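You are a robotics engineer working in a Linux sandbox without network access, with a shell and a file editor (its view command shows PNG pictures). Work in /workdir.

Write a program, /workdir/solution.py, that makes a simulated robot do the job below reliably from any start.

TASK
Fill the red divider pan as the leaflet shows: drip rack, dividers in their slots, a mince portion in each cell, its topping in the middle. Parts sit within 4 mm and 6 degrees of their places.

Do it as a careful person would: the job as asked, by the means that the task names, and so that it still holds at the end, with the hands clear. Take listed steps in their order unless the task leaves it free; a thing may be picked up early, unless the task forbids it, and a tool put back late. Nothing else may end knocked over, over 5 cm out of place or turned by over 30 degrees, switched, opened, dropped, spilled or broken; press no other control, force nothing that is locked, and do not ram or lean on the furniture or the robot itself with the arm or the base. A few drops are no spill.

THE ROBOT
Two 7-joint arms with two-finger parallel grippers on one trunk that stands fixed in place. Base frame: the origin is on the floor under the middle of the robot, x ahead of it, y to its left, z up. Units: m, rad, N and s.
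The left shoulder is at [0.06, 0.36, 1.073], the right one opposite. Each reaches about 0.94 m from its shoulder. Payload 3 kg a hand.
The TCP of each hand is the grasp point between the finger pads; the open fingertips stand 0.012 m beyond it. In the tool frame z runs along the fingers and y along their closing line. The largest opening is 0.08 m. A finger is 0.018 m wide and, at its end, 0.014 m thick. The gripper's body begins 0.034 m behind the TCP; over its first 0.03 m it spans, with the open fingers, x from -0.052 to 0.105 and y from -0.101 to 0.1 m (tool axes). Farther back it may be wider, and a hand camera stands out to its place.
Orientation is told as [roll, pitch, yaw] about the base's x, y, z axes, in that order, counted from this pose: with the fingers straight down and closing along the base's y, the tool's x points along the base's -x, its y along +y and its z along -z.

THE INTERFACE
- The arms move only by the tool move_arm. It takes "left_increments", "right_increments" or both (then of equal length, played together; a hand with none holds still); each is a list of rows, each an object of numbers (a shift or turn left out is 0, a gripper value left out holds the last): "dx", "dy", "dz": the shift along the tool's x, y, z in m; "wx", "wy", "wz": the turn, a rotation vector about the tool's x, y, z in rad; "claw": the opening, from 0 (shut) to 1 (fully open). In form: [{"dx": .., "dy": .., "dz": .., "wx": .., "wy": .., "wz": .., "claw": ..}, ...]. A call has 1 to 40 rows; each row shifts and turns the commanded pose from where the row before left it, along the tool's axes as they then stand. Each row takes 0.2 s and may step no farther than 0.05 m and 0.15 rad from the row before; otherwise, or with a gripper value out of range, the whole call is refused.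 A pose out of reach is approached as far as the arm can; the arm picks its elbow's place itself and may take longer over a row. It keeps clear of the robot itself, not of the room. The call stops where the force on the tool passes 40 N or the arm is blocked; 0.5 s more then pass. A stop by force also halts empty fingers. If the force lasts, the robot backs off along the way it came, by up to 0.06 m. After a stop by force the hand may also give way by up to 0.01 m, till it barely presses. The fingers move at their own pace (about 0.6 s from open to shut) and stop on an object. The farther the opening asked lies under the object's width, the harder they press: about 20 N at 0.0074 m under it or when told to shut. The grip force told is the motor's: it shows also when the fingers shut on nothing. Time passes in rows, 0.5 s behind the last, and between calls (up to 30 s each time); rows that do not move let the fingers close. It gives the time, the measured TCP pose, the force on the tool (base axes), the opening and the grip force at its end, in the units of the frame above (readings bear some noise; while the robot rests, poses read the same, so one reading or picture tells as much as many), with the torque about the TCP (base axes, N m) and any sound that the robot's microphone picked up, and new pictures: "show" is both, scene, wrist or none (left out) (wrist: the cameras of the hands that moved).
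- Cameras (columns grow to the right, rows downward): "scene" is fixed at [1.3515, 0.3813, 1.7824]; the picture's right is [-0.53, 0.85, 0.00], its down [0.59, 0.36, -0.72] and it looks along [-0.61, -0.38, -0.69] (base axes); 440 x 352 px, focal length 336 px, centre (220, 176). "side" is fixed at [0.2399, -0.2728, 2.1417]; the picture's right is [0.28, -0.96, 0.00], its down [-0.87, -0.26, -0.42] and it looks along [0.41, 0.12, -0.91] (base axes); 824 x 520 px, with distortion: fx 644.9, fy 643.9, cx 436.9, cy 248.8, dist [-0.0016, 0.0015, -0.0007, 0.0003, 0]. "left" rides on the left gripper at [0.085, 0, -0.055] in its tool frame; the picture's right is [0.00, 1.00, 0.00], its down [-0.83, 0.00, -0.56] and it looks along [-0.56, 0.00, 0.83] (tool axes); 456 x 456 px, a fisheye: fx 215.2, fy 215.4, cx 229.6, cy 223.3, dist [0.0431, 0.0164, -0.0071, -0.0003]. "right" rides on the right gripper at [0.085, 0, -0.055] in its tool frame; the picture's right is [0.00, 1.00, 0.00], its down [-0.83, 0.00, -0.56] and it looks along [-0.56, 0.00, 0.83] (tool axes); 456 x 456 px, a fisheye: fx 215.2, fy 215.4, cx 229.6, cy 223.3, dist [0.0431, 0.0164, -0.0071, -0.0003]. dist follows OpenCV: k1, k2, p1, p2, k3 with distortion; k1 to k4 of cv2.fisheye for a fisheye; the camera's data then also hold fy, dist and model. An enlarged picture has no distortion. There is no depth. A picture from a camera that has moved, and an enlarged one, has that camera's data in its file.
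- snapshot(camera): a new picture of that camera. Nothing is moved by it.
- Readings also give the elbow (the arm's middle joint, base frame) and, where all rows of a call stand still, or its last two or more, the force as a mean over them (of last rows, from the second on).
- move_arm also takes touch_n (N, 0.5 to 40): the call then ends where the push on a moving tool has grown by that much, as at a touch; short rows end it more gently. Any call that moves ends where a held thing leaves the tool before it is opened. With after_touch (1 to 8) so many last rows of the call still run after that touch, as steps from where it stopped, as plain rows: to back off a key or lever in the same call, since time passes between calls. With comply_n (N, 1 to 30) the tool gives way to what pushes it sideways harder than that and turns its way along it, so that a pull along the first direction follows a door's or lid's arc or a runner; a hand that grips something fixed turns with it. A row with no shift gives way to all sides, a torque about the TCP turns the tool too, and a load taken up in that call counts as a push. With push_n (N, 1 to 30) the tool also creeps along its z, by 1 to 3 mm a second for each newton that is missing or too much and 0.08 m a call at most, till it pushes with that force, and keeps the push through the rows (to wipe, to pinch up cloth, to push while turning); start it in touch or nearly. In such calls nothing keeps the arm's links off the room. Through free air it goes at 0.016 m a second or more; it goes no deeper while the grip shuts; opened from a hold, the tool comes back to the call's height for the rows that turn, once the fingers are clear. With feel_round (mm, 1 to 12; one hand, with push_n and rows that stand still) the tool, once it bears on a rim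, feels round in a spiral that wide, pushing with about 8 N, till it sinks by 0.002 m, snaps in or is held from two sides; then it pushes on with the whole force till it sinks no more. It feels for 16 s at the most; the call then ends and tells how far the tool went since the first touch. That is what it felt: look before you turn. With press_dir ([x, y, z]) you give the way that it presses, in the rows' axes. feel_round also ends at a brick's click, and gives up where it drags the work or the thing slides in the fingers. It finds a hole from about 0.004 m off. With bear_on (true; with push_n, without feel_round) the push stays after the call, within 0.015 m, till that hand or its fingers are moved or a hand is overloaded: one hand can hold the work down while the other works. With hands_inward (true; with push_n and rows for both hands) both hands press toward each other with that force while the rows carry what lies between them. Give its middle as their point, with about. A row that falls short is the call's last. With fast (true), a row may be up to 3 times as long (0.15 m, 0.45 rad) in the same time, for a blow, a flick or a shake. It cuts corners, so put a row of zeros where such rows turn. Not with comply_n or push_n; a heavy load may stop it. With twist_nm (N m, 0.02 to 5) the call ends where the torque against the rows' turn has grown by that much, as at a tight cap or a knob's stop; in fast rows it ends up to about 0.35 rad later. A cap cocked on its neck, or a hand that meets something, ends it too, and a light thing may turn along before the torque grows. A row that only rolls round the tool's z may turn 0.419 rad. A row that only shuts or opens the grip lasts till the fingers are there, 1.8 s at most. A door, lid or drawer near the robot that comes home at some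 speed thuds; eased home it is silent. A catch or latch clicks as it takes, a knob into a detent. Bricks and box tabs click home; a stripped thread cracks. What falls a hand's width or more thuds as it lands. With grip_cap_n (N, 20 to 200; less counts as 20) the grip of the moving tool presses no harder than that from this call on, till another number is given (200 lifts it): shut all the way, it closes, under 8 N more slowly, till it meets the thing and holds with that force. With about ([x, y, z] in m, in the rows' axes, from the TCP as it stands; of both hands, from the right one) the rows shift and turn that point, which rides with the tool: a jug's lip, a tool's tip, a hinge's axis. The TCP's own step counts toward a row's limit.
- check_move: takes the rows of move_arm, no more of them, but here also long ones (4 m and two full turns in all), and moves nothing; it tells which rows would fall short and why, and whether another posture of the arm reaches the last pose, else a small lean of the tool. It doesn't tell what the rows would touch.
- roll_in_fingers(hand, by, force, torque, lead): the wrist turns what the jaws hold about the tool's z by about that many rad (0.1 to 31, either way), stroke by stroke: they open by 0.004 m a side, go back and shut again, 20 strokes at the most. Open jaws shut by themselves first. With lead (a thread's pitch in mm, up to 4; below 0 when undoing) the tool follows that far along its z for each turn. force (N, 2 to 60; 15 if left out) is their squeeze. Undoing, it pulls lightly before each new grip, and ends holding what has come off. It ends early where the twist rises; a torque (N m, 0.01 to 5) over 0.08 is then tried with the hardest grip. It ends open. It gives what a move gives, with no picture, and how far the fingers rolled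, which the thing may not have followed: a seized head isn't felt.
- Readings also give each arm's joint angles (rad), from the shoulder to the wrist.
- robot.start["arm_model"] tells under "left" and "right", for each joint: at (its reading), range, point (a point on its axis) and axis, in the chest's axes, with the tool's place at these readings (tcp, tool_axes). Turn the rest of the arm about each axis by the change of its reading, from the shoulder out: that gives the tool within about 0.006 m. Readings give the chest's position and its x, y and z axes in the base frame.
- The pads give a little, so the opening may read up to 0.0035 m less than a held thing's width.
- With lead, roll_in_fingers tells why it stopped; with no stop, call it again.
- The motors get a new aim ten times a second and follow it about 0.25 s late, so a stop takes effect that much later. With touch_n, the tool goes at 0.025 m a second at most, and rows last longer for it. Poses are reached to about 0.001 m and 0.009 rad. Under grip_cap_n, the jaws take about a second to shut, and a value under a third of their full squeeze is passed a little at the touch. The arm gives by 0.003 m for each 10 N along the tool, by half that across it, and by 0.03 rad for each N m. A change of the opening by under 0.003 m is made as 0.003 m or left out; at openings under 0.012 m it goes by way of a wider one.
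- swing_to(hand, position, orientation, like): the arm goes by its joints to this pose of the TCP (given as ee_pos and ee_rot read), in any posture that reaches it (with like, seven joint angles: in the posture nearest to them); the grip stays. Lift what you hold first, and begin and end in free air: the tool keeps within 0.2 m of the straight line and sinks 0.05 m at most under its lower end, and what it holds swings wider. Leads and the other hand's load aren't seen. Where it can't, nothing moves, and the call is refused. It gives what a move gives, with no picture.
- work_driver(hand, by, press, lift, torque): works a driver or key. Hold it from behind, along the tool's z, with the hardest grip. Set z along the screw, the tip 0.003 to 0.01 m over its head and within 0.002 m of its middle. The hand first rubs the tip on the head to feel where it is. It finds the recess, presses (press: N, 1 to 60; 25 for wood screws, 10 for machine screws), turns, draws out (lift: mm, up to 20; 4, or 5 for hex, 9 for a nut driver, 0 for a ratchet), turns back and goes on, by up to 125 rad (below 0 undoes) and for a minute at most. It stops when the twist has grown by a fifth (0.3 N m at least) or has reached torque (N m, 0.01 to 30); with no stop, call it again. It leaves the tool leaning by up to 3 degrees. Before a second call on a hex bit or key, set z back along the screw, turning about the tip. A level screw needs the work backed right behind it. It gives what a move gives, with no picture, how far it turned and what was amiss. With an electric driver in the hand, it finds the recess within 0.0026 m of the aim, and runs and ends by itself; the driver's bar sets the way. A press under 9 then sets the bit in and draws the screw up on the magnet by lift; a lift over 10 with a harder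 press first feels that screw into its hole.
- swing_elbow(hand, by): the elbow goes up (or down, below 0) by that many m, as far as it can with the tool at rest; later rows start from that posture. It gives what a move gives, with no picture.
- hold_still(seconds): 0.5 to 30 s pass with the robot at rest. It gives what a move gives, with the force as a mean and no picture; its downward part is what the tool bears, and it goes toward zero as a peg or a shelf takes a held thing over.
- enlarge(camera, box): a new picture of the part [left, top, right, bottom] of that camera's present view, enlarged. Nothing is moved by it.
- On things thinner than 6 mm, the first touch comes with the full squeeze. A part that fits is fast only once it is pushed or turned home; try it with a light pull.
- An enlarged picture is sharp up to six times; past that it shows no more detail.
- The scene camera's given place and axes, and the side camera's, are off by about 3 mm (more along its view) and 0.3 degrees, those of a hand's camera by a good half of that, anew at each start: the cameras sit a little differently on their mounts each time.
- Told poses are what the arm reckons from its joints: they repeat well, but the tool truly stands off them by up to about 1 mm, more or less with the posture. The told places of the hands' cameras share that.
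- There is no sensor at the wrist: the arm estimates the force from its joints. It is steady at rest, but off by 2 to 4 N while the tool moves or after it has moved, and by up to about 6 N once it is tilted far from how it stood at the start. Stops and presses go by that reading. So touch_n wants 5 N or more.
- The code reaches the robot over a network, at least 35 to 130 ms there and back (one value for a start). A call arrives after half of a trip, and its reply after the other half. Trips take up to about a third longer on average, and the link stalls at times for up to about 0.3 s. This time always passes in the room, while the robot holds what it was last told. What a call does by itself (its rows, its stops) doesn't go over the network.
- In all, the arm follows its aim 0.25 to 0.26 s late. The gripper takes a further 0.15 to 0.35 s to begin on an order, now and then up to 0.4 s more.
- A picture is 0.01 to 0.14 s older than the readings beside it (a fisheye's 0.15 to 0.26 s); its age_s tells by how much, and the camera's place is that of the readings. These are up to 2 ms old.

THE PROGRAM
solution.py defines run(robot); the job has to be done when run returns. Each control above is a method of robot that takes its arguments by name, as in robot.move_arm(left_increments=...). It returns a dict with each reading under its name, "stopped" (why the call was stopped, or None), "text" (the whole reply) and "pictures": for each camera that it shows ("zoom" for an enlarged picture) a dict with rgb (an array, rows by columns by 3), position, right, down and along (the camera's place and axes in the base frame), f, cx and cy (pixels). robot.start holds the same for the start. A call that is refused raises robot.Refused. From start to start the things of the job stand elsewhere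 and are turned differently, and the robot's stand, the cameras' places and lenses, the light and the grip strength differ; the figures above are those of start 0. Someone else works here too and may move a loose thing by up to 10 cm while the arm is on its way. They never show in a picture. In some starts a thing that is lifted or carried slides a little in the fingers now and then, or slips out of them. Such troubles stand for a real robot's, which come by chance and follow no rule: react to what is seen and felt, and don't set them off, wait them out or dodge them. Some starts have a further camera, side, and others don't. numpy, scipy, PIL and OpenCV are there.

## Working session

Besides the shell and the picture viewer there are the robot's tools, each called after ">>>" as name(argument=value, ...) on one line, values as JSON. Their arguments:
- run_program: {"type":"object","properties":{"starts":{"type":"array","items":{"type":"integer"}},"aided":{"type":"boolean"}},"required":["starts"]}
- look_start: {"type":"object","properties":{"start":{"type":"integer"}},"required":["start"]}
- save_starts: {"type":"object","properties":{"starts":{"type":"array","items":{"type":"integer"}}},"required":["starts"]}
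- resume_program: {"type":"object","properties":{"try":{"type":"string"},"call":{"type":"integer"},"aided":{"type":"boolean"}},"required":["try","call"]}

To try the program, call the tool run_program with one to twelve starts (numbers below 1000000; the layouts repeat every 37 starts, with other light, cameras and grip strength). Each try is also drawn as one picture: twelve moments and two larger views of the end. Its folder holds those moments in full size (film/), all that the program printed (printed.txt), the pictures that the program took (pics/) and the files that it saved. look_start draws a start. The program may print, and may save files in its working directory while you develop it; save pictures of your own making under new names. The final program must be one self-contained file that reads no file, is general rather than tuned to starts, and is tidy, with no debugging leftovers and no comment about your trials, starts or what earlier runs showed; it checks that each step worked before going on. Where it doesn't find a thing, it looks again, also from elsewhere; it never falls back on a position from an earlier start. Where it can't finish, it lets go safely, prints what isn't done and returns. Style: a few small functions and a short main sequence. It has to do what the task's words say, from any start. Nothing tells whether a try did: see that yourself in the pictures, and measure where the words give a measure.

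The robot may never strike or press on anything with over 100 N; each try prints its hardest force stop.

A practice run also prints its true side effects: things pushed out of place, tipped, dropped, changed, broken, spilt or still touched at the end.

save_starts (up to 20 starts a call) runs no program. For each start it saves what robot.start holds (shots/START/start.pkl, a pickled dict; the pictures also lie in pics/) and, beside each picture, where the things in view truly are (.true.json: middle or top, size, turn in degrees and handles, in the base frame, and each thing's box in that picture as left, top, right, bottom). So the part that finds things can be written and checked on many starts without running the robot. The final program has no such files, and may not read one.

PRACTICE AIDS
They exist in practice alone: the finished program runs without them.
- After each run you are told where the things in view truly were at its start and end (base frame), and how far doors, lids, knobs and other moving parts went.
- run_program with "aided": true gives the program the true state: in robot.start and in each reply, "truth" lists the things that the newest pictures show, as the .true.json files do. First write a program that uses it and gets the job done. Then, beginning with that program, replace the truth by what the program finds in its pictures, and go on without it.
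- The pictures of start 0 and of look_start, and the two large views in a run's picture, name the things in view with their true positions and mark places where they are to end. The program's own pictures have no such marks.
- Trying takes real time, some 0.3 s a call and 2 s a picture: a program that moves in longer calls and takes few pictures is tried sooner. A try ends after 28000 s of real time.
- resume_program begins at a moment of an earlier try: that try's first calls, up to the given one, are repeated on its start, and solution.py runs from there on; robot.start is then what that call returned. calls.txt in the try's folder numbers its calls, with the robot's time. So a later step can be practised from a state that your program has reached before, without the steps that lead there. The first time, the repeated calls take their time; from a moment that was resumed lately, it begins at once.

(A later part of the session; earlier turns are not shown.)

View /workdir/out/events061c.png

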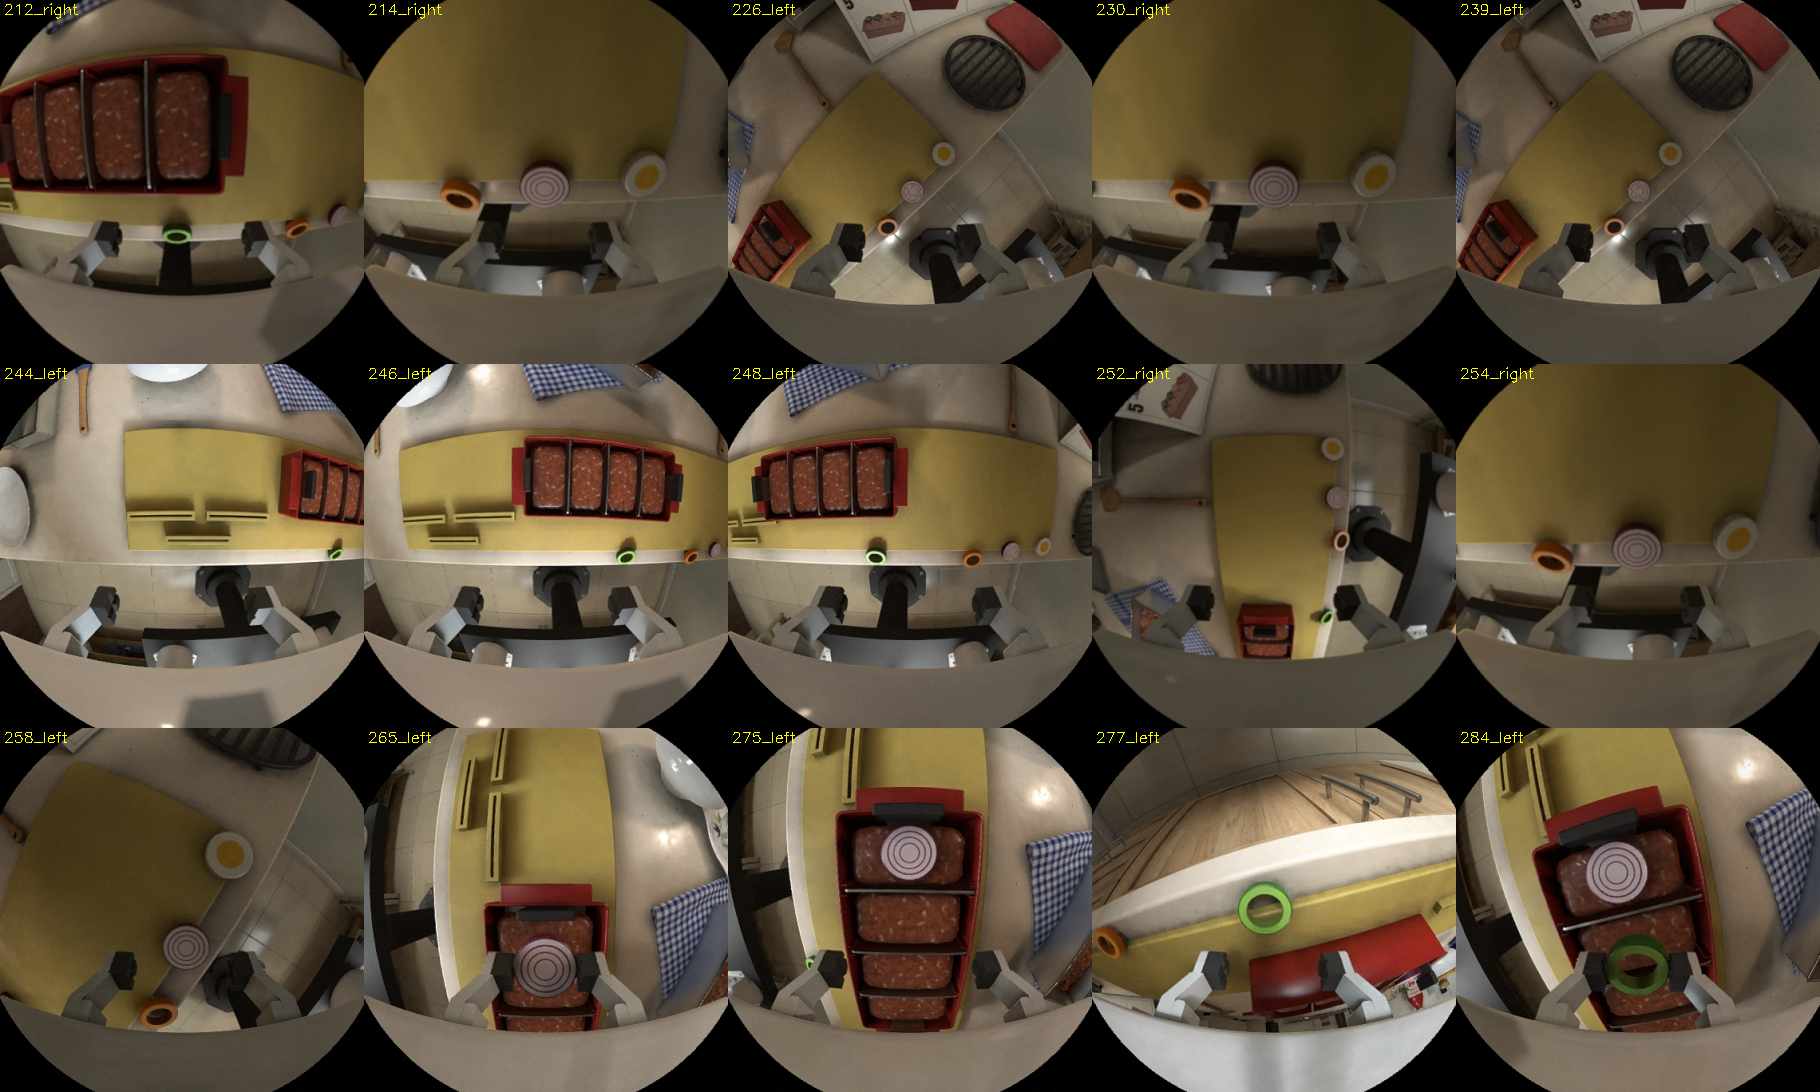

